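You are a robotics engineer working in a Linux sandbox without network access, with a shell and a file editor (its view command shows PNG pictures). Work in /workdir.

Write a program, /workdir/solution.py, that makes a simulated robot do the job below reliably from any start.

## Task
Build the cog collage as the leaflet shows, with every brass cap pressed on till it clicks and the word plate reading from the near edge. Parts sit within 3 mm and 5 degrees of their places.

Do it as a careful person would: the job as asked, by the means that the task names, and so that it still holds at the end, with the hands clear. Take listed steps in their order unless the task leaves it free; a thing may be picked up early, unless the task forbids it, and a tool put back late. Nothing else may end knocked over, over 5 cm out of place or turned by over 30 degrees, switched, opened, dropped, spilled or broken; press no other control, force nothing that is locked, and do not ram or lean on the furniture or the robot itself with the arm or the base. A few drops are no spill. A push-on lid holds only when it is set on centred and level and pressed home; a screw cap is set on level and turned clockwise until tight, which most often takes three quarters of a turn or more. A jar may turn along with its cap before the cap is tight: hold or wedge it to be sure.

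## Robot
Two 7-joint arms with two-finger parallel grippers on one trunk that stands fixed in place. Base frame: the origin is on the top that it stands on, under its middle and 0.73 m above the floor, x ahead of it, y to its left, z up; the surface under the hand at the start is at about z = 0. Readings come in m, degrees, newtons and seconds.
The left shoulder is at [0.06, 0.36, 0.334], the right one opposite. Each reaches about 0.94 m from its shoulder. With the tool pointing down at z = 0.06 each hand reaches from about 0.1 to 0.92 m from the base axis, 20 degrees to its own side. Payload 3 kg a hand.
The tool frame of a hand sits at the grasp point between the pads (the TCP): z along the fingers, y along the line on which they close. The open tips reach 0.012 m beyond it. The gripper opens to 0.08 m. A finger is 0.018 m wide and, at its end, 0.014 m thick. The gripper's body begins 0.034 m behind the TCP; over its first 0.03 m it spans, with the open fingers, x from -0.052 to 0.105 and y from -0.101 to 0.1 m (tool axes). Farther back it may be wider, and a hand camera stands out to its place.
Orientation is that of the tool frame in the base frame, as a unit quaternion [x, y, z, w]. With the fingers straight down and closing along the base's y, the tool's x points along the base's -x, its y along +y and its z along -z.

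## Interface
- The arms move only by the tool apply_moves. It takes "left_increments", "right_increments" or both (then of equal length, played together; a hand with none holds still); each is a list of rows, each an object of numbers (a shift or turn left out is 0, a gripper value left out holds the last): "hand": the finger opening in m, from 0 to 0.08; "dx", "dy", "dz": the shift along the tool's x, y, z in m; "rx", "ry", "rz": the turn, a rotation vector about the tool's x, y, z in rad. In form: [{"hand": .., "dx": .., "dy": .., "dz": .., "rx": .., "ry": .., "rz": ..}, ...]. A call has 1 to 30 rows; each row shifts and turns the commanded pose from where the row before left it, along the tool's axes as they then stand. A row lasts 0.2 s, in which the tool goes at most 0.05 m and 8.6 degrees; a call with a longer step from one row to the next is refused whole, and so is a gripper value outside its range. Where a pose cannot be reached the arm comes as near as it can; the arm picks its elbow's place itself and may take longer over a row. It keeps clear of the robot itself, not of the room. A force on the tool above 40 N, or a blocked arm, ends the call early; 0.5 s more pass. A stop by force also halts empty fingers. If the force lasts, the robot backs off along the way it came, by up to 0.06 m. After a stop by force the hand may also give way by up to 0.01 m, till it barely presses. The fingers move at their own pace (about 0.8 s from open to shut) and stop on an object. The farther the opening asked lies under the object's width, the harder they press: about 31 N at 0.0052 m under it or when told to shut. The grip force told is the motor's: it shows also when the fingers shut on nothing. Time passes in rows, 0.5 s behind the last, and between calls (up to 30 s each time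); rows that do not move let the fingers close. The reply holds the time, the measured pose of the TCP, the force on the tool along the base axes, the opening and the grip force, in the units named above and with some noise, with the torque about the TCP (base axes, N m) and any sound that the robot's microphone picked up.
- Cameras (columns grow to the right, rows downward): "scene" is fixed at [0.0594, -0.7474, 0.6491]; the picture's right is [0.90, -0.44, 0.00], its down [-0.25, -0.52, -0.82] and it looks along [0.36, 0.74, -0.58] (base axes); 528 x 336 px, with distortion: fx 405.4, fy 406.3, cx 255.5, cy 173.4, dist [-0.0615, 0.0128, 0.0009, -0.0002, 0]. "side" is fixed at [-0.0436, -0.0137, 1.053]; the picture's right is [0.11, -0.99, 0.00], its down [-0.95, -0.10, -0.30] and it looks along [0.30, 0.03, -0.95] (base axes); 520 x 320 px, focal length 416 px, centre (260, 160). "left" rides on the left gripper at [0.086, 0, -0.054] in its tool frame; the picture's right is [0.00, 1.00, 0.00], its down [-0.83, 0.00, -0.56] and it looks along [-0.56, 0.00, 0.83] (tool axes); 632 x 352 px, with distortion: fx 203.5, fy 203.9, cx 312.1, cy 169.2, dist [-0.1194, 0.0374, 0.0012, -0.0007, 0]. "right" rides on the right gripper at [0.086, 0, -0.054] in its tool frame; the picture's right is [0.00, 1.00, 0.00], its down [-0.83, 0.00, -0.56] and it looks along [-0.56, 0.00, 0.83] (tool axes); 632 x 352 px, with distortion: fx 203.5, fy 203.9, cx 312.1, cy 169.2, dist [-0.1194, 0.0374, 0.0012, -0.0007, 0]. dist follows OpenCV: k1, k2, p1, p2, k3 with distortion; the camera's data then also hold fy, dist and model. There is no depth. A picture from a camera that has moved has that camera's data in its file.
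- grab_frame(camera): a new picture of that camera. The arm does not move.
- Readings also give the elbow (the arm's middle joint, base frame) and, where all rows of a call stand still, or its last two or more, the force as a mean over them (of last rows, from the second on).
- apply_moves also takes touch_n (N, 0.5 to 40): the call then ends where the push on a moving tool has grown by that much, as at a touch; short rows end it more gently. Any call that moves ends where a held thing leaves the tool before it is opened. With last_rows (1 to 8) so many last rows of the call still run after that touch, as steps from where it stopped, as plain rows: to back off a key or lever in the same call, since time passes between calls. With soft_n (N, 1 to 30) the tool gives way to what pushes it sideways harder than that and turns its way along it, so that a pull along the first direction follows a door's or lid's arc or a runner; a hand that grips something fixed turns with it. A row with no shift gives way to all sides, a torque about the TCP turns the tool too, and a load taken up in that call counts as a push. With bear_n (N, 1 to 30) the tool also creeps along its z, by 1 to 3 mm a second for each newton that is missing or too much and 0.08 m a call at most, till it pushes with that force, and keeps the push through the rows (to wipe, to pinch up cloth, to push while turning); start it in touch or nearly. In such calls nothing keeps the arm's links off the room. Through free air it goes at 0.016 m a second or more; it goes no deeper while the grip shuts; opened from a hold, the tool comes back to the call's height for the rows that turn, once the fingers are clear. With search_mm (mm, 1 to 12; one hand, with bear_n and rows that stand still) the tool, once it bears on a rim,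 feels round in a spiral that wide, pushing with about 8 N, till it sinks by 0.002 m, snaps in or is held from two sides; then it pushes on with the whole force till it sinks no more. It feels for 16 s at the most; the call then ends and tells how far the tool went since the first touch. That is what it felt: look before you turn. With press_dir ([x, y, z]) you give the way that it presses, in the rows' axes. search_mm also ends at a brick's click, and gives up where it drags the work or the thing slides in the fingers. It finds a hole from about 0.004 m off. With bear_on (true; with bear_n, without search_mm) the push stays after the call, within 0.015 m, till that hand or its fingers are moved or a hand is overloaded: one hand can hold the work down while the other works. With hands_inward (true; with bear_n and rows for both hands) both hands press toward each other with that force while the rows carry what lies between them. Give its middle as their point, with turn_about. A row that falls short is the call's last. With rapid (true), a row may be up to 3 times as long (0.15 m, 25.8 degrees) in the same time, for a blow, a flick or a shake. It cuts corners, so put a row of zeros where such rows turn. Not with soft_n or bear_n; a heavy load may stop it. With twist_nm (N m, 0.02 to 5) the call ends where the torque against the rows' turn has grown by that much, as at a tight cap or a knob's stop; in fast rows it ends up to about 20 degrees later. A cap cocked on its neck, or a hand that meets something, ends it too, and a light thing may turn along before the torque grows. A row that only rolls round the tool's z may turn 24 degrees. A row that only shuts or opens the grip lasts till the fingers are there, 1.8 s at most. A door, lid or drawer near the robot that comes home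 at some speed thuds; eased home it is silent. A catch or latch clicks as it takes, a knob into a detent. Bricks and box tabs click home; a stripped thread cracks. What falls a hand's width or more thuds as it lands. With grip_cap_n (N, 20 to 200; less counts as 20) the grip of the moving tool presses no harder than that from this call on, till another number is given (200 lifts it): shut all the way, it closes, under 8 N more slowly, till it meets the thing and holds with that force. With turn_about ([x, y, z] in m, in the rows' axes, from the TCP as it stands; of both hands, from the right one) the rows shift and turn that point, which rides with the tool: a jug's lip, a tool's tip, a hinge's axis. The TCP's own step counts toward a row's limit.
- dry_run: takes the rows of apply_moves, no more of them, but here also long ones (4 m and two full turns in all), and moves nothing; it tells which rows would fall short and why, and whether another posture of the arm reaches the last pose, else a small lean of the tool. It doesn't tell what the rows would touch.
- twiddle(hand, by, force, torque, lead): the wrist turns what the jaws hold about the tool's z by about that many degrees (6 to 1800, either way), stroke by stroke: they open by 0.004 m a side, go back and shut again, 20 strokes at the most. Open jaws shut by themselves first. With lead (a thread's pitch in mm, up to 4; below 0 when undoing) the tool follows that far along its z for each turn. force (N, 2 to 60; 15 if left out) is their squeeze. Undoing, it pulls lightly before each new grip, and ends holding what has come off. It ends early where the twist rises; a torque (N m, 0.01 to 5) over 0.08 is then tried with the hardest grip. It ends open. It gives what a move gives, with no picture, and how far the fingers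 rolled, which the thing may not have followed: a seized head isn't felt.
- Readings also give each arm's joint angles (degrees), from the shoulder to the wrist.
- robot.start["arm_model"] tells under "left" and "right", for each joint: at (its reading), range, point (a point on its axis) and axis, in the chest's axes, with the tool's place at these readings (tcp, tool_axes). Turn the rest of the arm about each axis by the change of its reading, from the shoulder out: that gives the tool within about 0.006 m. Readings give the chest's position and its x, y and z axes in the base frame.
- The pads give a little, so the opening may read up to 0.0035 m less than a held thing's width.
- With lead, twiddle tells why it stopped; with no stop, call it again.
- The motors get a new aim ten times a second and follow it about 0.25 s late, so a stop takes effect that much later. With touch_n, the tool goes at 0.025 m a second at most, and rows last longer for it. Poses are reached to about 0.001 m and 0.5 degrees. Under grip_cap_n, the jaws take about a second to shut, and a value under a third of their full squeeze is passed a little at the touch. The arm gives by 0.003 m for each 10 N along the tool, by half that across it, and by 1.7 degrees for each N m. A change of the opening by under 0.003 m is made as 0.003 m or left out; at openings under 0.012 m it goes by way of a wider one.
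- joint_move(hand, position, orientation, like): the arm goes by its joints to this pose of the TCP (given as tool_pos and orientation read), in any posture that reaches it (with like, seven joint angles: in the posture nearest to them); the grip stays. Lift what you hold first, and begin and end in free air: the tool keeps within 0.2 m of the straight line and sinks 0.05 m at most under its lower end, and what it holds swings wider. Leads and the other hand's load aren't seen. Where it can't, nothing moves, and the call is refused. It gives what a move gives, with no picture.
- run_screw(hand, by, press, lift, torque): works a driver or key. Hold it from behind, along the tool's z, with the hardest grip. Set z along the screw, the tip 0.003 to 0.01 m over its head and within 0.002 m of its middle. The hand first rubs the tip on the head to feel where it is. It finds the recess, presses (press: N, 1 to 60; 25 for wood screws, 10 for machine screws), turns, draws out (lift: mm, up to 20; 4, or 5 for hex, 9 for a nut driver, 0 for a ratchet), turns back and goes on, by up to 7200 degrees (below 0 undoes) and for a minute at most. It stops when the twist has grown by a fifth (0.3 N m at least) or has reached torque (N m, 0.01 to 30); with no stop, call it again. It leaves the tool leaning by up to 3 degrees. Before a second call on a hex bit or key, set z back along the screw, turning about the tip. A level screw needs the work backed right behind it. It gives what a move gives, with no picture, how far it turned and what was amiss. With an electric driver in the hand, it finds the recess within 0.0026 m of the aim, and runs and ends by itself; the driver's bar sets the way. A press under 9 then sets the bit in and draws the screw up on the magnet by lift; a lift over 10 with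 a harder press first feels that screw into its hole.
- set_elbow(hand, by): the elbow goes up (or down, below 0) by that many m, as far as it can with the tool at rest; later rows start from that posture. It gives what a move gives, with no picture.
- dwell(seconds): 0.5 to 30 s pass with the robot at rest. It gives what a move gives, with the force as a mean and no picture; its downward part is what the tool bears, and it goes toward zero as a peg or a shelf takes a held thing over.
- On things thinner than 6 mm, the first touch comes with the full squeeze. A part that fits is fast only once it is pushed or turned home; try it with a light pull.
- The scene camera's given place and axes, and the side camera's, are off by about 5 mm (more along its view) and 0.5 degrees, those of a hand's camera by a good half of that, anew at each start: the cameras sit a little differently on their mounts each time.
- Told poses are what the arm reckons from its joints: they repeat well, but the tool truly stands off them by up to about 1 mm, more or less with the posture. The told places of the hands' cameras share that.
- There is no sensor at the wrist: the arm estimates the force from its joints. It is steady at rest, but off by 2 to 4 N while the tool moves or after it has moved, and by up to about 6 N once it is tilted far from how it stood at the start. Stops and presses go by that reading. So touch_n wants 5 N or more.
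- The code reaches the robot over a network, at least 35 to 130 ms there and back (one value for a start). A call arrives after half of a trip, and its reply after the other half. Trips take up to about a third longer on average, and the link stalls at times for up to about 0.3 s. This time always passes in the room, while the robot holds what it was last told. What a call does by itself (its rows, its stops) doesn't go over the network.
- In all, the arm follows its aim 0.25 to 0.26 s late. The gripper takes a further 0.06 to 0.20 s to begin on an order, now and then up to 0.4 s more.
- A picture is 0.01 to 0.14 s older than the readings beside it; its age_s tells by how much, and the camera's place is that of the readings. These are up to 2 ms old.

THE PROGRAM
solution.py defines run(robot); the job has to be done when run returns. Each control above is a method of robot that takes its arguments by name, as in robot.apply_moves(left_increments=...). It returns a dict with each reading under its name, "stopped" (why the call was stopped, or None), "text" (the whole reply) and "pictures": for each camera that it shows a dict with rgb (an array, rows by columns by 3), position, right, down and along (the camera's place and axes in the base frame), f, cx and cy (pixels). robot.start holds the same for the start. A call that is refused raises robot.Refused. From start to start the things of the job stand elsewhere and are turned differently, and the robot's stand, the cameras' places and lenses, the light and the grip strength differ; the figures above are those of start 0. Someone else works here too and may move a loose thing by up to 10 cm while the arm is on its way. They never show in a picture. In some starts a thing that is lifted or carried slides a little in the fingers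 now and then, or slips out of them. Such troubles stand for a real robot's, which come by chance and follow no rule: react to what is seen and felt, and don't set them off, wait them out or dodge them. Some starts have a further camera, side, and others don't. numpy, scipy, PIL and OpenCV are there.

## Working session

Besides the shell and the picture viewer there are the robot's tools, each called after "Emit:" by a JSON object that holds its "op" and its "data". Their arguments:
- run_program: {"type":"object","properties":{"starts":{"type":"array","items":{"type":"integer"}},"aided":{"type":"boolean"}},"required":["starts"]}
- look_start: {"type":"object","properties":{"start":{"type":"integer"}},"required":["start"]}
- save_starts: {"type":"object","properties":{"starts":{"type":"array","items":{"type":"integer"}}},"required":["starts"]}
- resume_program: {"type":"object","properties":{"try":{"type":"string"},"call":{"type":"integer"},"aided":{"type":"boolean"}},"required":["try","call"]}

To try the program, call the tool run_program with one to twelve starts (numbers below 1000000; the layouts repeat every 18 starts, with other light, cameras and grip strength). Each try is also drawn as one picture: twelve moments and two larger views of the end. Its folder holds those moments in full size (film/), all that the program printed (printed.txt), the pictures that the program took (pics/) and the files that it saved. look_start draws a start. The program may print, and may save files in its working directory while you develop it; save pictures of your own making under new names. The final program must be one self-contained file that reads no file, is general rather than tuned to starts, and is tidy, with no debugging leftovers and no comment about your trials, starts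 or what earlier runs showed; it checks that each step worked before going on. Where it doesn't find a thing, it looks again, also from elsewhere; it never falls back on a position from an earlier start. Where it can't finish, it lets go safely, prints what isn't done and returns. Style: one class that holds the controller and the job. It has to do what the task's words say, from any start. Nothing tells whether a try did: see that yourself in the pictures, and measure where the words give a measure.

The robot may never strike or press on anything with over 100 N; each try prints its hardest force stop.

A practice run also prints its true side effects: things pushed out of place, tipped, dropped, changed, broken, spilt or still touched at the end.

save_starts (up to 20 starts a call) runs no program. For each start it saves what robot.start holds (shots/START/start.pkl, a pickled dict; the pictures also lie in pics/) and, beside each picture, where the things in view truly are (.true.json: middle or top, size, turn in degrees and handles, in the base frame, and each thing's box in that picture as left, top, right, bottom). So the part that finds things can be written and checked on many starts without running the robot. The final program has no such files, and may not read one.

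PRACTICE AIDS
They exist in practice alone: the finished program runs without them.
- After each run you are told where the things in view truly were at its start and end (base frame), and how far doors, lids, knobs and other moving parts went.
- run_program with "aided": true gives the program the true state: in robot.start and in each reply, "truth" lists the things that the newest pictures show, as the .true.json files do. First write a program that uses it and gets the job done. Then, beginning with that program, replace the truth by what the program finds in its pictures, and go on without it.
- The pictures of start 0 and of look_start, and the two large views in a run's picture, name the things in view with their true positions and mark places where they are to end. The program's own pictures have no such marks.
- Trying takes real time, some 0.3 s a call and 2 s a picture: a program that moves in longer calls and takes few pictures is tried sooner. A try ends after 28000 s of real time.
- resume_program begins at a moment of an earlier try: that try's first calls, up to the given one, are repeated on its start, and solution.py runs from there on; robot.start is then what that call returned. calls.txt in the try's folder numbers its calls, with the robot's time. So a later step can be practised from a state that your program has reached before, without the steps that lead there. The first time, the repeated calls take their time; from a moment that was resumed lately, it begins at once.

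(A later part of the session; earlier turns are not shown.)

Emit:
{"op": "run_program", "data": {"starts": [0,1,2,3,4,5,6,7,8], "aided": true}}

```text
start 0: the program ran to its end; ended at 59 s after 41 calls; force stops 0; side effects: none; picture: runs/007_start0/film.png
truly, at the start (base frame, m): brown cog middle [0.41, -0.225, 0.018], turned -90.0 degrees; black cog middle [0.215, 0.237, 0.018], turned 89.0 degrees; blue cog middle [0.395, 0.29, 0.018], turned -56.0 degrees; teal cog middle [0.233, -0.208, 0.018], turned 140.0 degrees; short cog spacer middle [0.423, -0.014, 0.016], turned 143.0 degrees; gold cog middle [0.437, 0.199, 0.018], turned -115.0 degrees; short cog spacer middle [0.465, -0.068, 0.016], turned 51.0 degrees; red cog middle [0.334, -0.323, 0.018], turned -62.0 degrees; tall cog spacer middle [0.306, -0.169, 0.021], turned 144.0 degrees; black word plate middle [0.456, 0.082, 0.016], turned 56.0 degrees; brass post cap middle [0.254, 0.433, 0.007], turned -105.0 degrees; brass post cap middle [0.286, 0.28, 0.018], turned -172.0 degrees; brass post cap middle [0.338, 0.337, 0.018], turned -58.0 degrees; brass post cap middle [0.392, -0.331, 0.018], turned -88.0 degrees; brass post cap middle [0.434, -0.387, 0.018], turned -73.0 degrees; brass post cap middle [0.501, -0.322, 0.018], turned -147.0 degrees
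truly, at the end (base frame, m): brown cog middle [0.41, -0.225, 0.018], turned -90.0 degrees; black cog middle [0.215, 0.237, 0.018], turned 89.0 degrees; blue cog middle [0.395, 0.29, 0.018], turned -56.0 degrees; teal cog middle [0.233, -0.208, 0.018], turned 140.0 degrees; short cog spacer middle [0.423, -0.014, 0.016], turned 143.0 degrees; gold cog middle [0.437, 0.199, 0.018], turned -115.0 degrees; short cog spacer middle [0.465, -0.068, 0.016], turned 51.0 degrees; red cog middle [0.334, -0.323, 0.018], turned -62.0 degrees; tall cog spacer middle [0.306, -0.169, 0.021], turned 144.0 degrees; black word plate middle [0.456, 0.082, 0.016], turned 56.0 degrees; brass post cap middle [0.254, 0.433, 0.007], turned -105.0 degrees; brass post cap middle [0.286, 0.28, 0.018], turned -172.0 degrees; brass post cap middle [0.338, 0.337, 0.018], turned -58.0 degrees; brass post cap middle [0.392, -0.331, 0.018], turned -88.0 degrees; brass post cap middle [0.434, -0.387, 0.018], turned -73.0 degrees; brass post cap middle [0.501, -0.322, 0.018], turned -147.0 degrees

start 1: the program ran to its end; ended at 58 s after 41 calls; force stops 0; side effects: none; picture: runs/007_start1/film.png
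truly, at the start (base frame, m): brown cog middle [0.41, -0.125, 0.018], turned -90.0 degrees; black cog middle [0.255, 0.347, 0.018], turned 15.0 degrees; blue cog middle [0.347, 0.379, 0.018], turned 121.0 degrees; teal cog middle [0.223, -0.112, 0.018], turned -58.0 degrees; short cog spacer middle [0.492, 0.059, 0.016], turned -78.0 degrees; gold cog middle [0.436, 0.307, 0.018], turned -137.0 degrees; short cog spacer middle [0.436, -0.005, 0.016], turned 18.0 degrees; red cog middle [0.362, -0.246, 0.018], turned 180.0 degrees; tall cog spacer middle [0.477, -0.152, 0.021], turned 160.0 degrees; black word plate middle [0.477, 0.187, 0.016], turned 105.0 degrees; brass post cap middle [0.171, 0.456, 0.007], turned -17.0 degrees; brass post cap middle [0.251, 0.422, 0.018], turned 22.0 degrees; brass post cap middle [0.311, 0.486, 0.018], turned 3.0 degrees; brass post cap middle [0.384, -0.19, 0.018], turned 5.0 degrees; brass post cap middle [0.423, -0.297, 0.018], turned 25.0 degrees; brass post cap middle [0.455, -0.29, 0.018], turned 92.0 degrees
truly, at the end (base frame, m): brown cog middle [0.41, -0.125, 0.018], turned -90.0 degrees; black cog middle [0.255, 0.347, 0.018], turned 15.0 degrees; blue cog middle [0.347, 0.379, 0.018], turned 121.0 degrees; teal cog middle [0.223, -0.112, 0.018], turned -58.0 degrees; short cog spacer middle [0.492, 0.059, 0.016], turned -78.0 degrees; gold cog middle [0.436, 0.307, 0.018], turned -137.0 degrees; short cog spacer middle [0.436, -0.005, 0.016], turned 18.0 degrees; red cog middle [0.362, -0.246, 0.018], turned 180.0 degrees; tall cog spacer middle [0.477, -0.152, 0.021], turned 160.0 degrees; black word plate middle [0.477, 0.187, 0.016], turned 105.0 degrees; brass post cap middle [0.171, 0.456, 0.007],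 turned -17.0 degrees; brass post cap middle [0.251, 0.422, 0.018], turned 22.0 degrees; brass post cap middle [0.311, 0.486, 0.018], turned 3.0 degrees; brass post cap middle [0.384, -0.19, 0.018], turned 5.0 degrees; brass post cap middle [0.423, -0.297, 0.018], turned 25.0 degrees; brass post cap middle [0.455, -0.29, 0.018], turned 92.0 degrees

start 2: the program ran to its end; ended at 58 s after 41 calls; force stops 0; side effects: none; picture: runs/007_start2/film.png
truly, at the start (base frame, m): brown cog middle [0.407, -0.296, 0.018], turned 170.0 degrees; black cog middle [0.166, 0.105, 0.013], turned 27.0 degrees; blue cog middle [0.33, 0.172, 0.018], turned 164.0 degrees; teal cog middle [0.242, -0.339, 0.018], turned -72.0 degrees; short cog spacer middle [0.494, 0.03, 0.016], turned 172.0 degrees; gold cog middle [0.375, 0.069, 0.018], turned -54.0 degrees; short cog spacer middle [0.418, -0.221, 0.016], turned -173.0 degrees; red cog middle [0.309, -0.445, 0.018], turned 114.0 degrees; tall cog spacer middle [0.48, -0.382, 0.021], turned -92.0 degrees; black word plate middle [0.455, -0.04, 0.016], turned -86.0 degrees; brass post cap middle [0.156, 0.279, 0.007], turned -37.0 degrees; brass post cap middle [0.176, 0.196, 0.007], turned 150.0 degrees; brass post cap middle [0.305, 0.25, 0.018], turned -90.0 degrees; brass post cap middle [0.44, -0.402, 0.018], turned 34.0 degrees; brass post cap middle [0.43, -0.494, 0.018], turned 88.0 degrees; brass post cap middle [0.485, -0.454, 0.018], turned 151.0 degrees
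truly, at the end (base frame, m): brown cog middle [0.407, -0.296, 0.018], turned 170.0 degrees; black cog middle [0.166, 0.105, 0.013], turned 27.0 degrees; blue cog middle [0.33, 0.172, 0.018], turned 164.0 degrees; teal cog middle [0.242, -0.339, 0.018], turned -72.0 degrees; short cog spacer middle [0.494, 0.03, 0.016], turned 172.0 degrees; gold cog middle [0.375, 0.069, 0.018], turned -54.0 degrees; short cog spacer middle [0.418, -0.221, 0.016], turned -173.0 degrees; red cog middle [0.309, -0.445, 0.018], turned 114.0 degrees; tall cog spacer middle [0.48, -0.382, 0.021], turned -92.0 degrees; black word plate middle [0.455, -0.04, 0.016], turned -86.0 degrees; brass post cap middle [0.156, 0.279, 0.007], turned -37.0 degrees; brass post cap middle [0.176, 0.196, 0.007], turned 150.0 degrees; brass post cap middle [0.305, 0.25, 0.018], turned -90.0 degrees; brass post cap middle [0.44, -0.402, 0.018], turned 34.0 degrees; brass post cap middle [0.43, -0.494, 0.018], turned 88.0 degrees; brass post cap middle [0.485, -0.454, 0.018], turned 151.0 degrees

start 3: the program ran to its end; ended at 58 s after 41 calls; force stops 0; side effects: none; picture: runs/007_start3/film.png
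truly, at the start (base frame, m): brown cog middle [0.41, -0.225, 0.018], turned -90.0 degrees; black cog middle [0.212, 0.18, 0.018], turned 12.0 degrees; blue cog middle [0.435, 0.269, 0.018], turned -147.0 degrees; teal cog middle [0.215, -0.278, 0.018], turned -90.0 degrees; short cog spacer middle [0.424, -0.025, 0.016], turned -10.0 degrees; gold cog middle [0.432, 0.163, 0.018], turned -95.0 degrees; short cog spacer middle [0.429, -0.099, 0.016], turned -11.0 degrees; red cog middle [0.32, -0.315, 0.018], turned -5.0 degrees; tall cog spacer middle [0.376, -0.305, 0.021], turned 64.0 degrees; black word plate middle [0.455, 0.06, 0.016], turned -86.0 degrees; brass post cap middle [0.215, 0.3, 0.018], turned 134.0 degrees; brass post cap middle [0.41, -0.32, 0.018], turned -90.0 degrees; brass post cap middle [0.368, -0.381, 0.018], turned -149.0 degrees; brass post cap middle [0.486, -0.312, 0.018], turned -22.0 degrees; collage leaflet middle [0.613, -0.01, 0.133], turned -90.0 degrees
truly, at the end (base frame, m): brown cog middle [0.41, -0.225, 0.018], turned -90.0 degrees; black cog middle [0.212, 0.18, 0.018], turned 12.0 degrees; blue cog middle [0.435, 0.269, 0.018], turned -147.0 degrees; teal cog middle [0.215, -0.278, 0.018], turned -90.0 degrees; short cog spacer middle [0.424, -0.025, 0.016], turned -10.0 degrees; gold cog middle [0.432, 0.163, 0.018], turned -95.0 degrees; short cog spacer middle [0.429, -0.099, 0.016], turned -11.0 degrees; red cog middle [0.32, -0.315, 0.018], turned -5.0 degrees; tall cog spacer middle [0.376, -0.305, 0.021], turned 64.0 degrees; black word plate middle [0.455, 0.06, 0.016], turned -86.0 degrees; brass post cap middle [0.328, 0.37, 0.018], turned -73.0 degrees; brass post cap middle [0.41, -0.32, 0.018],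 turned -90.0 degrees; brass post cap middle [0.368, -0.381, 0.018], turned -149.0 degrees; brass post cap middle [0.486, -0.312, 0.018], turned -22.0 degrees; teal t-shirt middle [0.157, -0.688, 0.022], its own corners (two of the hem, then the upper outer ends) [[0.106, -0.695, 0.005], [0.125, -0.686, 0.002], [0.195, -0.745, 0.001], [0.073, -0.61, 0.001]], the middle of its top edge [0.205, -0.644, 0.002], 23% lying open

start 4: the program ran to its end; ended at 58 s after 41 calls; force stops 0; side effects: none; picture: runs/007_start4/film.png
truly, at the start (base frame, m): brown cog middle [0.41, -0.225, 0.018], turned -90.0 degrees; black cog middle [0.219, 0.197, 0.018], turned -113.0 degrees; blue cog middle [0.388, 0.231, 0.018], turned 170.0 degrees; teal cog middle [0.219, -0.221, 0.018], turned 130.0 degrees; short cog spacer middle [0.463, 0.261, 0.016], turned -162.0 degrees; gold cog middle [0.439, 0.163, 0.018], turned -3.0 degrees; short cog spacer middle [0.457, -0.137, 0.016], turned -143.0 degrees; red cog middle [0.32, -0.315, 0.018], turned -5.0 degrees; tall cog spacer middle [0.488, -0.226, 0.021], turned 78.0 degrees; black word plate middle [0.455, 0.06, 0.016], turned -86.0 degrees; brass post cap middle [0.25, 0.426, 0.007], turned -11.0 degrees; brass post cap middle [0.305, 0.35, 0.018], turned -90.0 degrees; brass post cap middle [0.394, -0.301, 0.018], turned 65.0 degrees; brass post cap middle [0.378, -0.395, 0.018], turned -46.0 degrees; brass post cap middle [0.541, -0.353, 0.007], turned 93.0 degrees; collage leaflet middle [0.62, -0.027, 0.133], turned -90.0 degrees
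truly, at the end (base frame, m): brown cog middle [0.41, -0.225, 0.018], turned -90.0 degrees; black cog middle [0.219, 0.197, 0.018], turned -113.0 degrees; blue cog middle [0.388, 0.231, 0.018], turned 170.0 degrees; teal cog middle [0.219, -0.221, 0.018], turned 130.0 degrees; short cog spacer middle [0.463, 0.261, 0.016], turned -162.0 degrees; gold cog middle [0.439, 0.163, 0.018], turned -3.0 degrees; short cog spacer middle [0.457, -0.137, 0.016], turned -143.0 degrees; red cog middle [0.32, -0.315, 0.018], turned -5.0 degrees; tall cog spacer middle [0.488, -0.226, 0.021], turned 78.0 degrees; black word plate middle [0.455, 0.06, 0.016], turned -86.0 degrees; brass post cap middle [0.25, 0.426, 0.007], turned -11.0 degrees; brass post cap middle [0.305, 0.35, 0.018], turned -90.0 degrees; brass post cap middle [0.394, -0.301, 0.018], turned 65.0 degrees; brass post cap middle [0.378, -0.395, 0.018], turned -46.0 degrees; brass post cap middle [0.541, -0.353, 0.007], turned 93.0 degrees; teal t-shirt middle [0.158, -0.688, 0.022], its own corners (two of the hem, then the upper outer ends) [[0.106, -0.695, 0.005], [0.125, -0.686, 0.002], [0.195, -0.745, 0.001], [0.073, -0.61, 0.001]], the middle of its top edge [0.206, -0.643, 0.002], 23% lying open

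start 5: the program ran to its end; ended at 57 s after 41 calls; force stops 0; side effects: none; picture: runs/007_start5/film.png
truly, at the start (base frame, m): brown cog middle [0.429, -0.221, 0.018], turned -175.0 degrees; black cog middle [0.228, 0.199, 0.018], turned -32.0 degrees; blue cog middle [0.32, 0.289, 0.018], turned 153.0 degrees; teal cog middle [0.243, -0.24, 0.018], turned -75.0 degrees; short cog spacer middle [0.447, -0.113, 0.016], turned -8.0 degrees; gold cog middle [0.43, 0.19, 0.018], turned 42.0 degrees; short cog spacer middle [0.419, -0.032, 0.016], turned -71.0 degrees; red cog middle [0.31, -0.371, 0.018], turned -169.0 degrees; tall cog spacer middle [0.496, -0.435, 0.008], turned -178.0 degrees; black word plate middle [0.455, 0.06, 0.016], turned -86.0 degrees; brass post cap middle [0.172, 0.376, 0.007], turned 4.0 degrees; brass post cap middle [0.252, 0.33, 0.018], turned -93.0 degrees; brass post cap middle [0.305, 0.35, 0.018], turned -90.0 degrees; brass post cap middle [0.415, -0.348, 0.018], turned 44.0 degrees; brass post cap middle [0.393, -0.392, 0.018], turned -163.0 degrees; brass post cap middle [0.475, -0.381, 0.018], turned -146.0 degrees
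truly, at the end (base frame, m): brown cog middle [0.429, -0.221, 0.018], turned -175.0 degrees; black cog middle [0.228, 0.199, 0.018], turned -32.0 degrees; blue cog middle [0.32, 0.289, 0.018], turned 153.0 degrees; teal cog middle [0.243, -0.24, 0.018], turned -75.0 degrees; short cog spacer middle [0.447, -0.113, 0.016], turned -8.0 degrees; gold cog middle [0.43, 0.19, 0.018], turned 42.0 degrees; short cog spacer middle [0.419, -0.032, 0.016], turned -71.0 degrees; red cog middle [0.31, -0.371, 0.018], turned -169.0 degrees; tall cog spacer middle [0.496, -0.435, 0.008], turned -178.0 degrees; black word plate middle [0.455, 0.06, 0.016], turned -86.0 degrees; brass post cap middle [0.172, 0.376, 0.007], turned 4.0 degrees; brass post cap middle [0.252, 0.33, 0.018], turned -93.0 degrees; brass post cap middle [0.305, 0.35, 0.018], turned -90.0 degrees; brass post cap middle [0.415, -0.348, 0.018], turned 44.0 degrees; brass post cap middle [0.393, -0.392, 0.018], turned -163.0 degrees; brass post cap middle [0.475, -0.381, 0.018], turned -146.0 degrees

start 6: the program ran to its end; ended at 56 s after 41 calls; force stops 0; side effects: none; picture: runs/007_start6/film.png
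truly, at the start (base frame, m): brown cog middle [0.41, -0.225, 0.018], turned -90.0 degrees; black cog middle [0.23, 0.183, 0.018], turned -148.0 degrees; blue cog middle [0.362, 0.237, 0.018], turned 7.0 degrees; teal cog middle [0.296, -0.188, 0.018], turned 14.0 degrees; short cog spacer middle [0.447, -0.146, 0.016], turned 91.0 degrees; gold cog middle [0.431, 0.187, 0.018], turned 30.0 degrees; short cog spacer middle [0.472, -0.097, 0.016], turned 115.0 degrees; red cog middle [0.32, -0.315, 0.018], turned -5.0 degrees; tall cog spacer middle [0.481, -0.229, 0.021], turned 122.0 degrees; black word plate middle [0.455, 0.06, 0.016], turned -86.0 degrees; brass post cap middle [0.227, 0.341, 0.018], turned 85.0 degrees; brass post cap middle [0.157, 0.271, 0.007], turned -124.0 degrees; brass post cap middle [0.313, 0.379, 0.018], turned -161.0 degrees; brass post cap middle [0.41, -0.32, 0.018], turned -90.0 degrees; brass post cap middle [0.377, -0.335, 0.018], turned -100.0 degrees; brass post cap middle [0.498, -0.371, 0.018], turned 60.0 degrees
truly, at the end (base frame, m): brown cog middle [0.41, -0.225, 0.018], turned -90.0 degrees; black cog middle [0.23, 0.183, 0.018], turned -148.0 degrees; blue cog middle [0.362, 0.237, 0.018], turned 7.0 degrees; teal cog middle [0.296, -0.188, 0.018], turned 14.0 degrees; short cog spacer middle [0.447, -0.146, 0.016], turned 91.0 degrees; gold cog middle [0.431, 0.187, 0.018], turned 30.0 degrees; short cog spacer middle [0.472, -0.097, 0.016], turned 115.0 degrees; red cog middle [0.32, -0.315, 0.018], turned -5.0 degrees; tall cog spacer middle [0.481, -0.229, 0.021], turned 122.0 degrees; black word plate middle [0.455, 0.06, 0.016], turned -86.0 degrees; brass post cap middle [0.227, 0.341, 0.018], turned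 85.0 degrees; brass post cap middle [0.157, 0.271, 0.007], turned -124.0 degrees; brass post cap middle [0.313, 0.379, 0.018], turned -161.0 degrees; brass post cap middle [0.41, -0.32, 0.018], turned -90.0 degrees; brass post cap middle [0.377, -0.335, 0.018], turned -100.0 degrees; brass post cap middle [0.498, -0.371, 0.018], turned 60.0 degrees

start 7: the program ran to its end; ended at 55 s after 41 calls; force stops 0; side effects: none; picture: runs/007_start7/film.png
truly, at the start (base frame, m): brown cog middle [0.41, -0.225, 0.018], turned -90.0 degrees; black cog middle [0.217, 0.178, 0.018], turned 169.0 degrees; blue cog middle [0.412, 0.265, 0.018], turned 106.0 degrees; teal cog middle [0.187, -0.189, 0.016], turned 28.0 degrees; short cog spacer middle [0.489, -0.077, 0.016], turned -146.0 degrees; gold cog middle [0.439, 0.173, 0.018], turned -98.0 degrees; short cog spacer middle [0.387, 0.141, 0.016], turned 123.0 degrees; red cog middle [0.325, -0.35, 0.018], turned 141.0 degrees; tall cog spacer middle [0.493, -0.324, 0.021], turned 130.0 degrees; black word plate middle [0.455, 0.06, 0.016], turned -86.0 degrees; brass post cap middle [0.197, 0.36, 0.018], turned -137.0 degrees; brass post cap middle [0.187, 0.289, 0.007], turned 90.0 degrees; brass post cap middle [0.354, 0.356, 0.018], turned -26.0 degrees; brass post cap middle [0.416, -0.288, 0.018], turned 77.0 degrees; brass post cap middle [0.41, -0.37, 0.018], turned -90.0 degrees; brass post cap middle [0.482, -0.27, 0.018], turned -143.0 degrees
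truly, at the end (base frame, m): brown cog middle [0.41, -0.225, 0.018], turned -90.0 degrees; black cog middle [0.217, 0.178, 0.018], turned 169.0 degrees; blue cog middle [0.412, 0.265, 0.018], turned 106.0 degrees; teal cog middle [0.187, -0.189, 0.016], turned 28.0 degrees; short cog spacer middle [0.489, -0.077, 0.016], turned -146.0 degrees; gold cog middle [0.439, 0.173, 0.018], turned -98.0 degrees; short cog spacer middle [0.387, 0.141, 0.016], turned 123.0 degrees; red cog middle [0.325, -0.35, 0.018], turned 141.0 degrees; tall cog spacer middle [0.493, -0.324, 0.021], turned 130.0 degrees; black word plate middle [0.455, 0.06, 0.016], turned -86.0 degrees; brass post cap middle [0.197, 0.36, 0.018], turned -137.0 degrees; brass post cap middle [0.187, 0.289, 0.007], turned 90.0 degrees; brass post cap middle [0.354, 0.356, 0.018], turned -26.0 degrees; brass post cap middle [0.416, -0.288, 0.018], turned 77.0 degrees; brass post cap middle [0.41, -0.37, 0.018], turned -90.0 degrees; brass post cap middle [0.482, -0.27, 0.018], turned -143.0 degrees

start 8: the program ran to its end; ended at 55 s after 41 calls; force stops 0; side effects: none; picture: runs/007_start8/film.png
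truly, at the start (base frame, m): brown cog middle [0.39, -0.228, 0.018], turned 161.0 degrees; black cog middle [0.15, 0.235, 0.018], turned -5.0 degrees; blue cog middle [0.345, 0.34, 0.018], turned -56.0 degrees; teal cog middle [0.16, -0.136, 0.018], turned -160.0 degrees; short cog spacer middle [0.48, 0.286, 0.005], turned 92.0 degrees; gold cog middle [0.375, 0.248, 0.018], turned 96.0 degrees; short cog spacer middle [0.404, -0.071, 0.016], turned -52.0 degrees; red cog middle [0.253, -0.295, 0.018], turned -154.0 degrees; tall cog spacer middle [0.256, -0.214, 0.021], turned 93.0 degrees; black word plate middle [0.411, 0.079, 0.016], turned -50.0 degrees; brass post cap middle [0.191, 0.381, 0.018], turned -57.0 degrees; brass post cap middle [0.202, 0.306, 0.018], turned 82.0 degrees; brass post cap middle [0.294, 0.449, 0.007], turned -120.0 degrees; brass post cap middle [0.315, -0.25, 0.018], turned 35.0 degrees; brass post cap middle [0.354, -0.396, 0.007], turned -6.0 degrees; brass post cap middle [0.415, -0.377, 0.007], turned 78.0 degrees
truly, at the end (base frame, m): brown cog middle [0.39, -0.228, 0.018], turned 161.0 degrees; black cog middle [0.15, 0.235, 0.018], turned -5.0 degrees; blue cog middle [0.345, 0.34, 0.018], turned -56.0 degrees; teal cog middle [0.16, -0.136, 0.018], turned -160.0 degrees; short cog spacer middle [0.48, 0.286, 0.005], turned 92.0 degrees; gold cog middle [0.375, 0.248, 0.018], turned 96.0 degrees; short cog spacer middle [0.404, -0.071, 0.016], turned -52.0 degrees; red cog middle [0.253, -0.295, 0.018], turned -154.0 degrees; tall cog spacer middle [0.256, -0.214, 0.021], turned 93.0 degrees; black word plate middle [0.411, 0.079, 0.016], turned -50.0 degrees; brass post cap middle [0.191, 0.381, 0.018], turned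 -57.0 degrees; brass post cap middle [0.202, 0.306, 0.018], turned 82.0 degrees; brass post cap middle [0.294, 0.449, 0.007], turned -120.0 degrees; brass post cap middle [0.315, -0.25, 0.018], turned 35.0 degrees; brass post cap middle [0.354, -0.396, 0.007], turned -6.0 degrees; brass post cap middle [0.415, -0.377, 0.007], turned 78.0 degrees
```

```bash
cd /workdir; ls runs
```

```text
002_start0
003_start0
004_start0
005_start7
005_start8
006_start7
007_start0
007_start1
007_start2
007_start3
007_start4
007_start5
007_start6
007_start7
007_start8
```

```bash
cd /workdir; ls; ls runs; cat kin.py; cat base2.py; cat exp6.py
```

```text
base.py
base2.py
cal0.py
cal1.py
cal2.py
cal_7_left.pkl
cal_7_right.pkl
cal_8_left.pkl
cal_8_right.pkl
exp1.py
exp2.py
exp3.py
exp4.py
exp5.py
exp6.py
kin.py
mont.py
pics
runs
shots
solution.py
start0
truth.py
v
002_start0
003_start0
004_start0
005_start7
005_start8
006_start7
007_start0
007_start1
007_start2
007_start3
007_start4
007_start5
007_start6
007_start7
007_start8
import numpy as np
from scipy.spatial.transform import Rotation as Rot
class Arm:
    def __init__(s,start,h):
        m=start['arm_model'][h]; c=np.array(start['chest position'])
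        s.at=np.radians(m['at']); s.lim=np.radians(m['range'])
        s.pt=np.array(m['point'])+c; s.ax=np.array(m['axis'],float); s.ax/=np.linalg.norm(s.ax,axis=1)[:,None]
        s.tcp=np.array(m['tcp'])+c; s.R0=Rot.from_matrix(np.array(m['tool_axes']).T).as_matrix()
    def fk(s,q):
        q=np.atleast_2d(q); n=len(q)
        R=np.tile(np.eye(3),(n,1,1)); t=np.zeros((n,3)); P=[];A=[]
        for j in range(7):
            P.append(R@s.pt[j]+t); A.append(R@s.ax[j])
            Rj=Rot.from_rotvec(np.outer(q[:,j]-s.at[j],s.ax[j])).as_matrix()
            t=t+np.einsum('nij,nj->ni',R,s.pt[j]-Rj@s.pt[j]); R=R@Rj
        return R@s.tcp+t,R@s.R0,np.stack(P,1),np.stack(A,1)
    def ik(s,p,R,q,it=40):
        q=np.atleast_2d(q).copy()
        for _ in range(it):
            x,Q,P,A=s.fk(q)
            e=np.hstack([p-x,0.3*Rot.from_matrix(R@Q.transpose(0,2,1)).as_rotvec()])
            J=np.concatenate([np.cross(A,x[:,None]-P),0.3*A],2).transpose(0,2,1)
            d=np.einsum('nij,ni->nj',J,np.linalg.solve(J@J.transpose(0,2,1)+1e-4*np.eye(6),e[...,None])[...,0])
            d*=np.minimum(1,0.5/(np.abs(d).max(1,keepdims=True)+1e-9))
            q=np.clip(q+d,s.lim[:,0],s.lim[:,1])
        return q,np.linalg.norm(e,axis=1)
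    def clearance(s,q):
        x,R,P,A=s.fk(q); S=P[:,0]; W=P[:,4]; E=P[:,3]
        pts=[(W,0.055),(W+0.07*A[:,5],0.05),(W-0.07*A[:,5],0.05),(P[:,6],0.048),(P[:,6]-0.107*R[:,:,2],0.05),(P[:,6]-0.16*R[:,:,2],0.045),(0.7*W+0.3*E,0.06)]
        for a,b,c,r in [(0,0.08,-0.06,0.03),(0,-0.08,-0.06,0.03),(-0.02,0,-0.06,0.035),(0.086,0,-0.06,0.03),(0,0,0,0.02)]:
            pts.append((x+R@np.array([a,b,c]),r))
        out=[]
        for p,r in pts:
            d=p-S
            col=np.sqrt(d[:,0]**2+d[:,1]**2+np.maximum(d[:,2],0)**2)-0.07
            t=np.clip(np.einsum('ni,ni->n',d,A[:,1]),-0.07,0.07)
            sh=np.linalg.norm(d-t[:,None]*A[:,1],axis=1)-0.06
            out.append(np.minimum(col,sh)-r)
        return np.min(out,0)
    def margin(s,q):
        return np.degrees(np.minimum(q-s.lim[:,0],s.lim[:,1]-q).min(-1))
    def solve(s,p,R,n=80,seed=0):
        rng=np.random.default_rng(seed)
        q,e=s.ik(np.array(p),R,rng.uniform(s.lim[:,0],s.lim[:,1],(n,7)),50)
        return q[e<2e-4]
import pickle,time,cv2
LOG=open('log.txt','w')
def print(*a):
    LOG.write(' '.join(str(x) for x in a)+'\n'); LOG.flush()
def down(yaw=0.0, pitch=0.0, roll=0.0):
    R=Rot.from_euler('z',yaw,degrees=True)*Rot.from_quat([0,1,0,0])*Rot.from_euler('y',pitch,degrees=True)*Rot.from_euler('x',roll,degrees=True)
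    return R.as_matrix()
CAM=np.array([0.086,0,-0.054])
class B:
    def __init__(s,robot):
        s.r=robot; s.last=robot.start; s.shots=[]; s.arm={h:Arm(robot.start,h) for h in ('left','right')}
        s.cmd={h:s.pose(h) for h in ('left','right')}
    def pose(s,h):
        return np.array(s.last[h+'_tool_pos']),Rot.from_quat(s.last[h+'_orientation']).as_matrix()
    def q(s,h): return np.radians(s.last[h+'_joint angles'])
    def rows(s,h,p,R,step=0.045,rstep=8.0,hand=None):
        p0,R0=s.pose(h)
        rv=Rot.from_matrix(R0.T@R).as_rotvec()
        n=max(1,int(np.ceil(max(np.linalg.norm(p-p0)/step,np.degrees(np.linalg.norm(rv))/rstep))))
        rows=[];Rc=R0
        for i in range(n):
            d=Rc.T@(p-p0)/n
            row=dict(dx=d[0],dy=d[1],dz=d[2],rx=rv[0]/n,ry=rv[1]/n,rz=rv[2]/n)
            row={k:float(v) for k,v in row.items()}
            if hand is not None: row['hand']=hand
            rows.append(row); Rc=Rc@Rot.from_rotvec(rv/n).as_matrix()
        return rows
    def report(s,h,what,p,R):
        q,Q=s.pose(h); e=np.degrees(np.linalg.norm(Rot.from_matrix(Q.T@R).as_rotvec()))
        bad=s.last['stopped'] or np.linalg.norm(q-p)>0.003 or e>2
        s.cmd[h]=(p,R) if not bad else s.pose(h)
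        extra=[l for l in s.last['text'].split('\n') if not l.startswith(('left_','right_','time_s','chest','left joints','right joints'))]
        print(h[0],what,np.round(p*1000,1),'err',np.round((q-p)*1000,1),'rot %.1f'%e,s.last['stopped'] or '','F',s.last[h+'_contact_force'],'o',s.last[h+'_opening'],'t',s.last['time_s'],extra or '')
        return not bad
    def go(s,h,p,R=None,step=0.045,hand=None,still=0,**kw):
        p=np.array(p,float)
        if R is None: R=s.cmd[h][1]
        rows=s.rows(h,p,R,step,hand=hand)+[{'dz':0.0}]*still
        for i in range(0,len(rows),30):
            s.last=s.r.apply_moves(**{h+'_increments':rows[i:i+30]},**kw)
            if s.last['stopped']: break
        return s.report(h,'go',p,R)
    def jm(s,h,p,R,like=None):
        p=np.array(p,float)
        kw={} if like is None else dict(like=[float(v) for v in np.degrees(like)])
        try: s.last=s.r.joint_move(hand=h,position=p.tolist(),orientation=Rot.from_matrix(R).as_quat().tolist(),**kw)
        except s.r.Refused as e:
            print('REFUSED',h,p,e); return False
        return s.report(h,'jm',p,R)
    def dry(s,h,p,R):
        t=time.time(); r=s.r.dry_run(**{h+'_increments':s.rows(h,np.array(p,float),R,0.1,20)})
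        print('DRY',h,p,{k:v for k,v in r.items() if k!='truth'}); return r
    def shot(s,cam,tag=''):
        r=s.r.grab_frame(camera=cam)
        p=r['pictures'][cam]
        s.shots.append(dict(tag=tag,cam=cam,pic=p,truth=r.get('truth'),read={k:v for k,v in s.last.items() if k!='pictures'}))
        return p
    def look(s,h,target,dist,yaw,pitch,tag):
        R=down(yaw,pitch)
        cam=np.array(target)-R@np.array([-0.56,0,0.8285])*dist
        s.go(h,cam-R@CAM,R)
        s.shot(h,tag)
    def save(s):
        pickle.dump(s.shots,open('shots.pkl','wb'))
    def grip(s,h,w,**kw):
        s.last=s.r.apply_moves(**{h+'_increments':[{'hand':w}]},**kw); s.report(h,'grip',*s.pose(h)); print('   ff',s.last[h+'_finger_force'])
    def fine(s,h,p,R,n=2):
        for i in range(n): s.go(h,p,R)
    def tr(s,name,p):
        T=[t for t in s.last['truth'] if t['name']==name]
        if T:
            t=min(T,key=lambda t:np.linalg.norm(np.array(t['centre'][:2])-p[:2])); print('   TRUE',t['name'],t['centre'],t['tilt'])
PARK={'left':([0.40,0.62,0.32],35),'right':([0.40,-0.62,0.32],-35)}
def run(robot):
    b=B(robot)
    for h in PARK:
        p=b.pose(h)[0]; b.go(h,[min(p[0],0.5),p[1],0.34],down())
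    b.go('left',PARK['left'][0],down(35))
    br=[t for t in robot.start['truth'] if t['name']=='brown cog']
    for h,sg in (('right',1),('left',-1)):
        for c,yaw in [((0.32,-0.45*sg,0.28),0),((0.36,-0.22*sg,0.28),0),((0.36,0,0.3),90*sg)]:
            b.look(h,[c[0],c[1],0],c[2],yaw,34,'survey')
        T=[0.31,0,0.023]
        for yaw,pitch,d in [(170,0,0.2),(110,10,0.16),(50,0,0.2),(0,30,0.17),(-60,0,0.2)]:
            b.look(h,T,d,yaw*sg,pitch,'board')
        if h=='right':
            b.go(h,[0.41,-0.1,0.11],down(0,-15)); b.shot(h,'leaf')
        b.go(h,[0.40,-0.3*sg,0.25],down(0)); b.go(h,PARK[h][0],down(PARK[h][1]))
    b.save()
```

```bash
cd /workdir; cat cal0.py; cat cal1.py; cat cal2.py; cat truth.py; cat mont.py
```

```text
from mont import *
from scipy.spatial.transform import Rotation as Rot
from scipy.optimize import least_squares
def KD(p):
    return np.array([[p['f'],0,p['cx']],[0,p.get('fy',p['f']),p['cy']],[0,0,1.]]),np.array(p.get('dist',np.zeros(5)),float)
def proj(p,R,c,X):
    K,D=KD(p)
    Y=(X-c)@R
    x=Y[...,0]/Y[...,2]; y=Y[...,1]/Y[...,2]; r2=x*x+y*y
    k=1+D[0]*r2+D[1]*r2*r2+D[4]*r2**3
    u=x*k+2*D[2]*x*y+D[3]*(r2+2*x*x); v=y*k+D[2]*(r2+2*y*y)+2*D[3]*x*y
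    return np.stack([K[0,0]*u+K[0,2],K[1,1]*v+K[1,2]],-1)
def told(p):
    R=np.stack([p['right'],p['down'],p['along']],1); return Rot.from_matrix(R).as_matrix(),np.array(p['position'])
def ortho(p,R,c,z,x0,x1,y0,y1,res):
    xs=np.arange(x1,x0,-res); ys=np.arange(y1,y0,-res)
    X=np.stack(np.broadcast_arrays(xs[:,None],ys[None,:],z),-1)
    uv=proj(p,R,c,X).astype(np.float32)
    return cv2.remap(bgr(p),uv[...,0],uv[...,1],cv2.INTER_CUBIC)
if __name__=='__main__':
    S=pickle.load(open('runs/003_start0/shots.pkl','rb'))[:6]
    for s in S:
        p=s['pic']; R,c=told(p); r=s['read']
        Q=Rot.from_quat(r['right_orientation']).as_matrix()
        print(np.round(Q.T@(c-r['right_tool_pos']),4), np.round((Q.T@R).ravel(),4))
    mont([ortho(s['pic'],*told(s['pic']),0.023,0.2,0.42,-0.15,0.13,0.0005) for s in S],3,'v/a.png')
from cal0 import *
from kin import Arm
import sys
def rays(p,uv):
    K,D=KD(p)
    n=cv2.undistortPointsIter(uv.reshape(-1,1,2).astype(np.float64),K,D,None,None,(3,30,1e-9)).reshape(-1,2)
    return np.hstack([n,np.ones((len(n),1))])
RES=0.0005
def tracks(pics,poses,z,box):
    x0,x1,y0,y1=box
    O=[]
    for p,(R,c) in zip(pics,poses):
        o=ortho(p,R,c,z,x0,x1,y0,y1,RES).astype(np.float32)
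        g=np.log(o+10); g=g[...,0]*0.5+g[...,1]*0.5
        g=cv2.GaussianBlur(g,(0,0),1.5)-cv2.GaussianBlur(g,(0,0),10)
        O.append(np.clip(128+g*300,0,255).astype(np.uint8))
    pts=np.stack(np.meshgrid(np.arange(20,O[0].shape[1]-20,18),np.arange(20,O[0].shape[0]-20,18)),-1).reshape(-1,1,2).astype(np.float32)
    obs=[]
    for k,(p,(R,c)) in enumerate(zip(pics,poses)):
        q,st,_=cv2.calcOpticalFlowPyrLK(O[0],O[k],pts,None,winSize=(25,25),maxLevel=2)
        q=q.reshape(-1,2); ok=st.ravel()>0
        ncc=np.array([np.corrcoef(cv2.getRectSubPix(O[0],(25,25),tuple(map(float,a))).ravel(),cv2.getRectSubPix(O[k],(25,25),tuple(map(float,b))).ravel())[0,1] if o else 0 for a,b,o in zip(pts.reshape(-1,2),q,ok)])
        X=np.stack([x1-q[:,1]*RES,y1-q[:,0]*RES,np.full(len(q),z)],1)
        obs.append((rays(p,proj(p,R,c,X)),ncc>0.93))
    return obs
def solve(base,obs,z,free=False):
    n=len(base); W=np.array([o[1] for o in obs],float); W[:,W.sum(0)<3]=0
    def poses(v):
        out=[]
        for k,(R,c) in enumerate(base):
            R2=R@Rot.from_rotvec(v[:3]).as_matrix(); c2=c+R@v[3:6]
            if free: R2=Rot.from_rotvec(v[7+6*k:10+6*k]).as_matrix()@R2; c2=c2+v[10+6*k:13+6*k]
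            out.append((R2,c2))
        return out
    def res(v):
        X=[]
        for (R,c),(r,_) in zip(poses(v),obs):
            d=r@R.T; X.append(c[:2]+d[:,:2]*((v[6]-c[2])/d[:,2:]))
        X=np.array(X); m=(X*W[...,None]).sum(0)/np.maximum(W.sum(0),1)[:,None]
        H=np.array([c[2]-v[6] for R,c in poses(v)]).mean()
        e=((X-m)[W>0]).ravel()/(0.0003*H/0.17)
        return np.concatenate([e,(v[7:].reshape(-1,6)/np.array([0.001]*3+[0.0003]*3)).ravel()])
    v=np.zeros(7+(6*n if free else 0)); v[6]=z
    r=least_squares(res,v,loss='soft_l1',x_scale=1e-3)
    return r.x,poses(r.x),np.median(np.abs(r.fun))*0.3*1.48,W.sum(1)
if __name__=='__main__':
  np.set_printoptions(suppress=True,linewidth=200,precision=2)
  for run,st,box in [('005_start8',8,(0.19,0.35,-0.11,0.13)),('005_start7',7,(0.225,0.39,-0.12,0.12))]:
    S=pickle.load(open(f'runs/{run}/shots.pkl','rb'))
    for h in ('right','left'):
        V=[s for s in S if s['tag']=='board' and s['cam']==h]; pics=[s['pic'] for s in V]
        base=[told(p) for p in pics]; z=0.023; P=base
        for it in range(2):
            obs=tracks(pics,P,z,box); v,P,e,n=solve(base,obs,z); z=v[6]
        print(run,h,'camtold',np.degrees(v[:3]),v[3:7]*1000,'rms',round(e,3),n)
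        Rc=np.array([[0,-0.8268,-0.5625],[1,0,0],[0,-0.5625,0.8268]])
        b2=[(R,np.array(s['read'][h+'_tool_pos'])+R@Rc.T@np.array([0.086,0,-0.054])) for (R,c),s in zip(base,V)]
        arm=Arm(pickle.load(open(f'shots/{st}/start.pkl','rb')),h)
        b3=[]
        for s in V:
            x,Q,_,_=arm.fk(np.radians(s['read'][h+'_joint angles'])); b3.append((Q[0]@Rc,x[0]+Q[0]@np.array([0.086,0,-0.054])))
        for name,bb in (('cam',base),('tcp',b2),('fk',b3)):
            v,_,e0,n=solve(bb,obs,z)
            v2,P2,e,n=solve(bb,obs,z,True); print('  ',name,np.degrees(v2[:3]),v2[3:7]*1000,'rms',round(e0,3),round(e,3),'corr sd',np.degrees(v2[7:].reshape(-1,6)[:,:3].std(0)),v2[7:].reshape(-1,6)[:,3:].std(0)*1000)
            if name=='tcp': pickle.dump((pics,P2,v2[6]),open(f'cal_{st}_{h}.pkl','wb'))
        print('   cam-tcp',np.array([a[1]-b[1] for a,b in zip(base,b2)]).mean(0)*1000,np.array([a[1]-b[1] for a,b in zip(base,b2)]).std(0)*1000,'fk-tcp',np.array([a[1]-b[1] for a,b in zip(b3,b2)]).mean(0)*1000)
from cal0 import *
np.set_printoptions(suppress=True,linewidth=200,precision=2)
ims=[]
for st,h in [(8,'right'),(8,'left'),(7,'right'),(7,'left')]:
    pics,P,z=pickle.load(open(f'cal_{st}_{h}.pkl','rb'))
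    cx=0.27 if st==8 else 0.31
    x0,x1,y0,y1=cx-0.13,cx+0.13,-0.16,0.17; RES=0.0005
    O=np.array([ortho(p,R,c,z,x0,x1,y0,y1,RES) for p,(R,c) in zip(pics,P)]).astype(np.float32)
    L=np.log(O+10); valid=O.sum(-1)>0
    M=np.median(L,0)
    for it in range(2):
        for k in range(len(L)):
            d=L[k]-M; w=(np.abs(d-np.median(d[100:-100,100:-100],(0,1))).max(-1)<0.25).astype(np.float32)[...,None]*np.ones(3,np.float32)
            L[k]-=cv2.GaussianBlur(d*w,(0,0),15)/(cv2.GaussianBlur(w,(0,0),15)+1e-3)
        M=np.nanmedian(np.where(valid[...,None],L,np.nan),0); M=np.nan_to_num(M)
    D=np.clip((M-L)[...,0]-0.0,0,0.5)*valid
    def sl(hh):
        out=[]
        for d,(R,c) in zip(D,P):
            s=(c[2]-z)/(c[2]-z-hh); u=(y1-c[1])/RES; v=(x1-c[0])/RES
            out.append(cv2.warpAffine(d,np.array([[s,0,u*(1-s)],[0,s,v*(1-s)]]),d.shape[::-1],flags=cv2.WARP_INVERSE_MAP|cv2.INTER_LINEAR))
        return np.median(out,0)
    V=np.array([sl(hh) for hh in np.arange(0.0,0.05,0.001)])
    A=cv2.GaussianBlur(V[5:16].mean(0),(0,0),2)
    ims.append(np.clip(np.exp(M)-10,0,255).astype(np.uint8)); ims.append(cv2.cvtColor(np.clip(V[5:16].mean(0)*500,0,255).astype(np.uint8),cv2.COLOR_GRAY2BGR))
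    out=[]
    for i in range(8):
        v,u=np.unravel_index(A.argmax(),A.shape); pk=A.max()
        W=V[5:16].mean(0)[v-10:v+11,u-10:u+11]; W=np.clip(W-0.4*W.max(),0,None); g=np.arange(-10,11)
        uu=u+(W.sum(0)*g).sum()/W.sum(); vv=v+(W.sum(1)*g).sum()/W.sum()
        prof=V[:,v-2:v+3,u-2:u+3].mean((1,2)); top=np.nonzero(prof>0.5*prof[5:16].mean())[0].max()
        dia=2*np.sqrt((V[5:16].mean(0)[v-10:v+11,u-10:u+11]>0.5*V[5:16,v,u].mean()).sum()/np.pi)*RES
        out.append([(x1-vv*RES)*1000,(y1-uu*RES)*1000,top,dia*1000,pk]); cv2.circle(A,(int(u),int(v)),25,0,-1)
    out=np.array(out); print(st,h,z); print(out[np.argsort(out[:,1])].T)
mont([ims[0],ims[1],ims[6],ims[7]],2,'v/a.png',1.2)
import json,glob
def truth(i):
    out=[]
    for f in sorted(glob.glob(f'/workdir/shots/{i}/pics/*.true.json')):
        for t in json.load(open(f))['things']:
            if not any(o['name']==t['name'] and o['centre']==t['centre'] for o in out): out.append(t)
    return out
import sys,pickle,cv2,numpy as np
def mont(ims,cols,out,scale=1.0):
    ims=[cv2.resize(i,None,fx=scale,fy=scale,interpolation=cv2.INTER_CUBIC) if scale!=1 else i for i in ims]
    h=max(i.shape[0] for i in ims); w=max(i.shape[1] for i in ims)
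    ims=[np.pad(i,((0,h-i.shape[0]),(0,w-i.shape[1]),(0,0))) for i in ims]
    while len(ims)%cols: ims.append(np.zeros_like(ims[0]))
    cv2.imwrite(out,np.vstack([np.hstack(ims[r:r+cols]) for r in range(0,len(ims),cols)]))
def bgr(p): return np.ascontiguousarray(p['rgb'][:,:,::-1])
```

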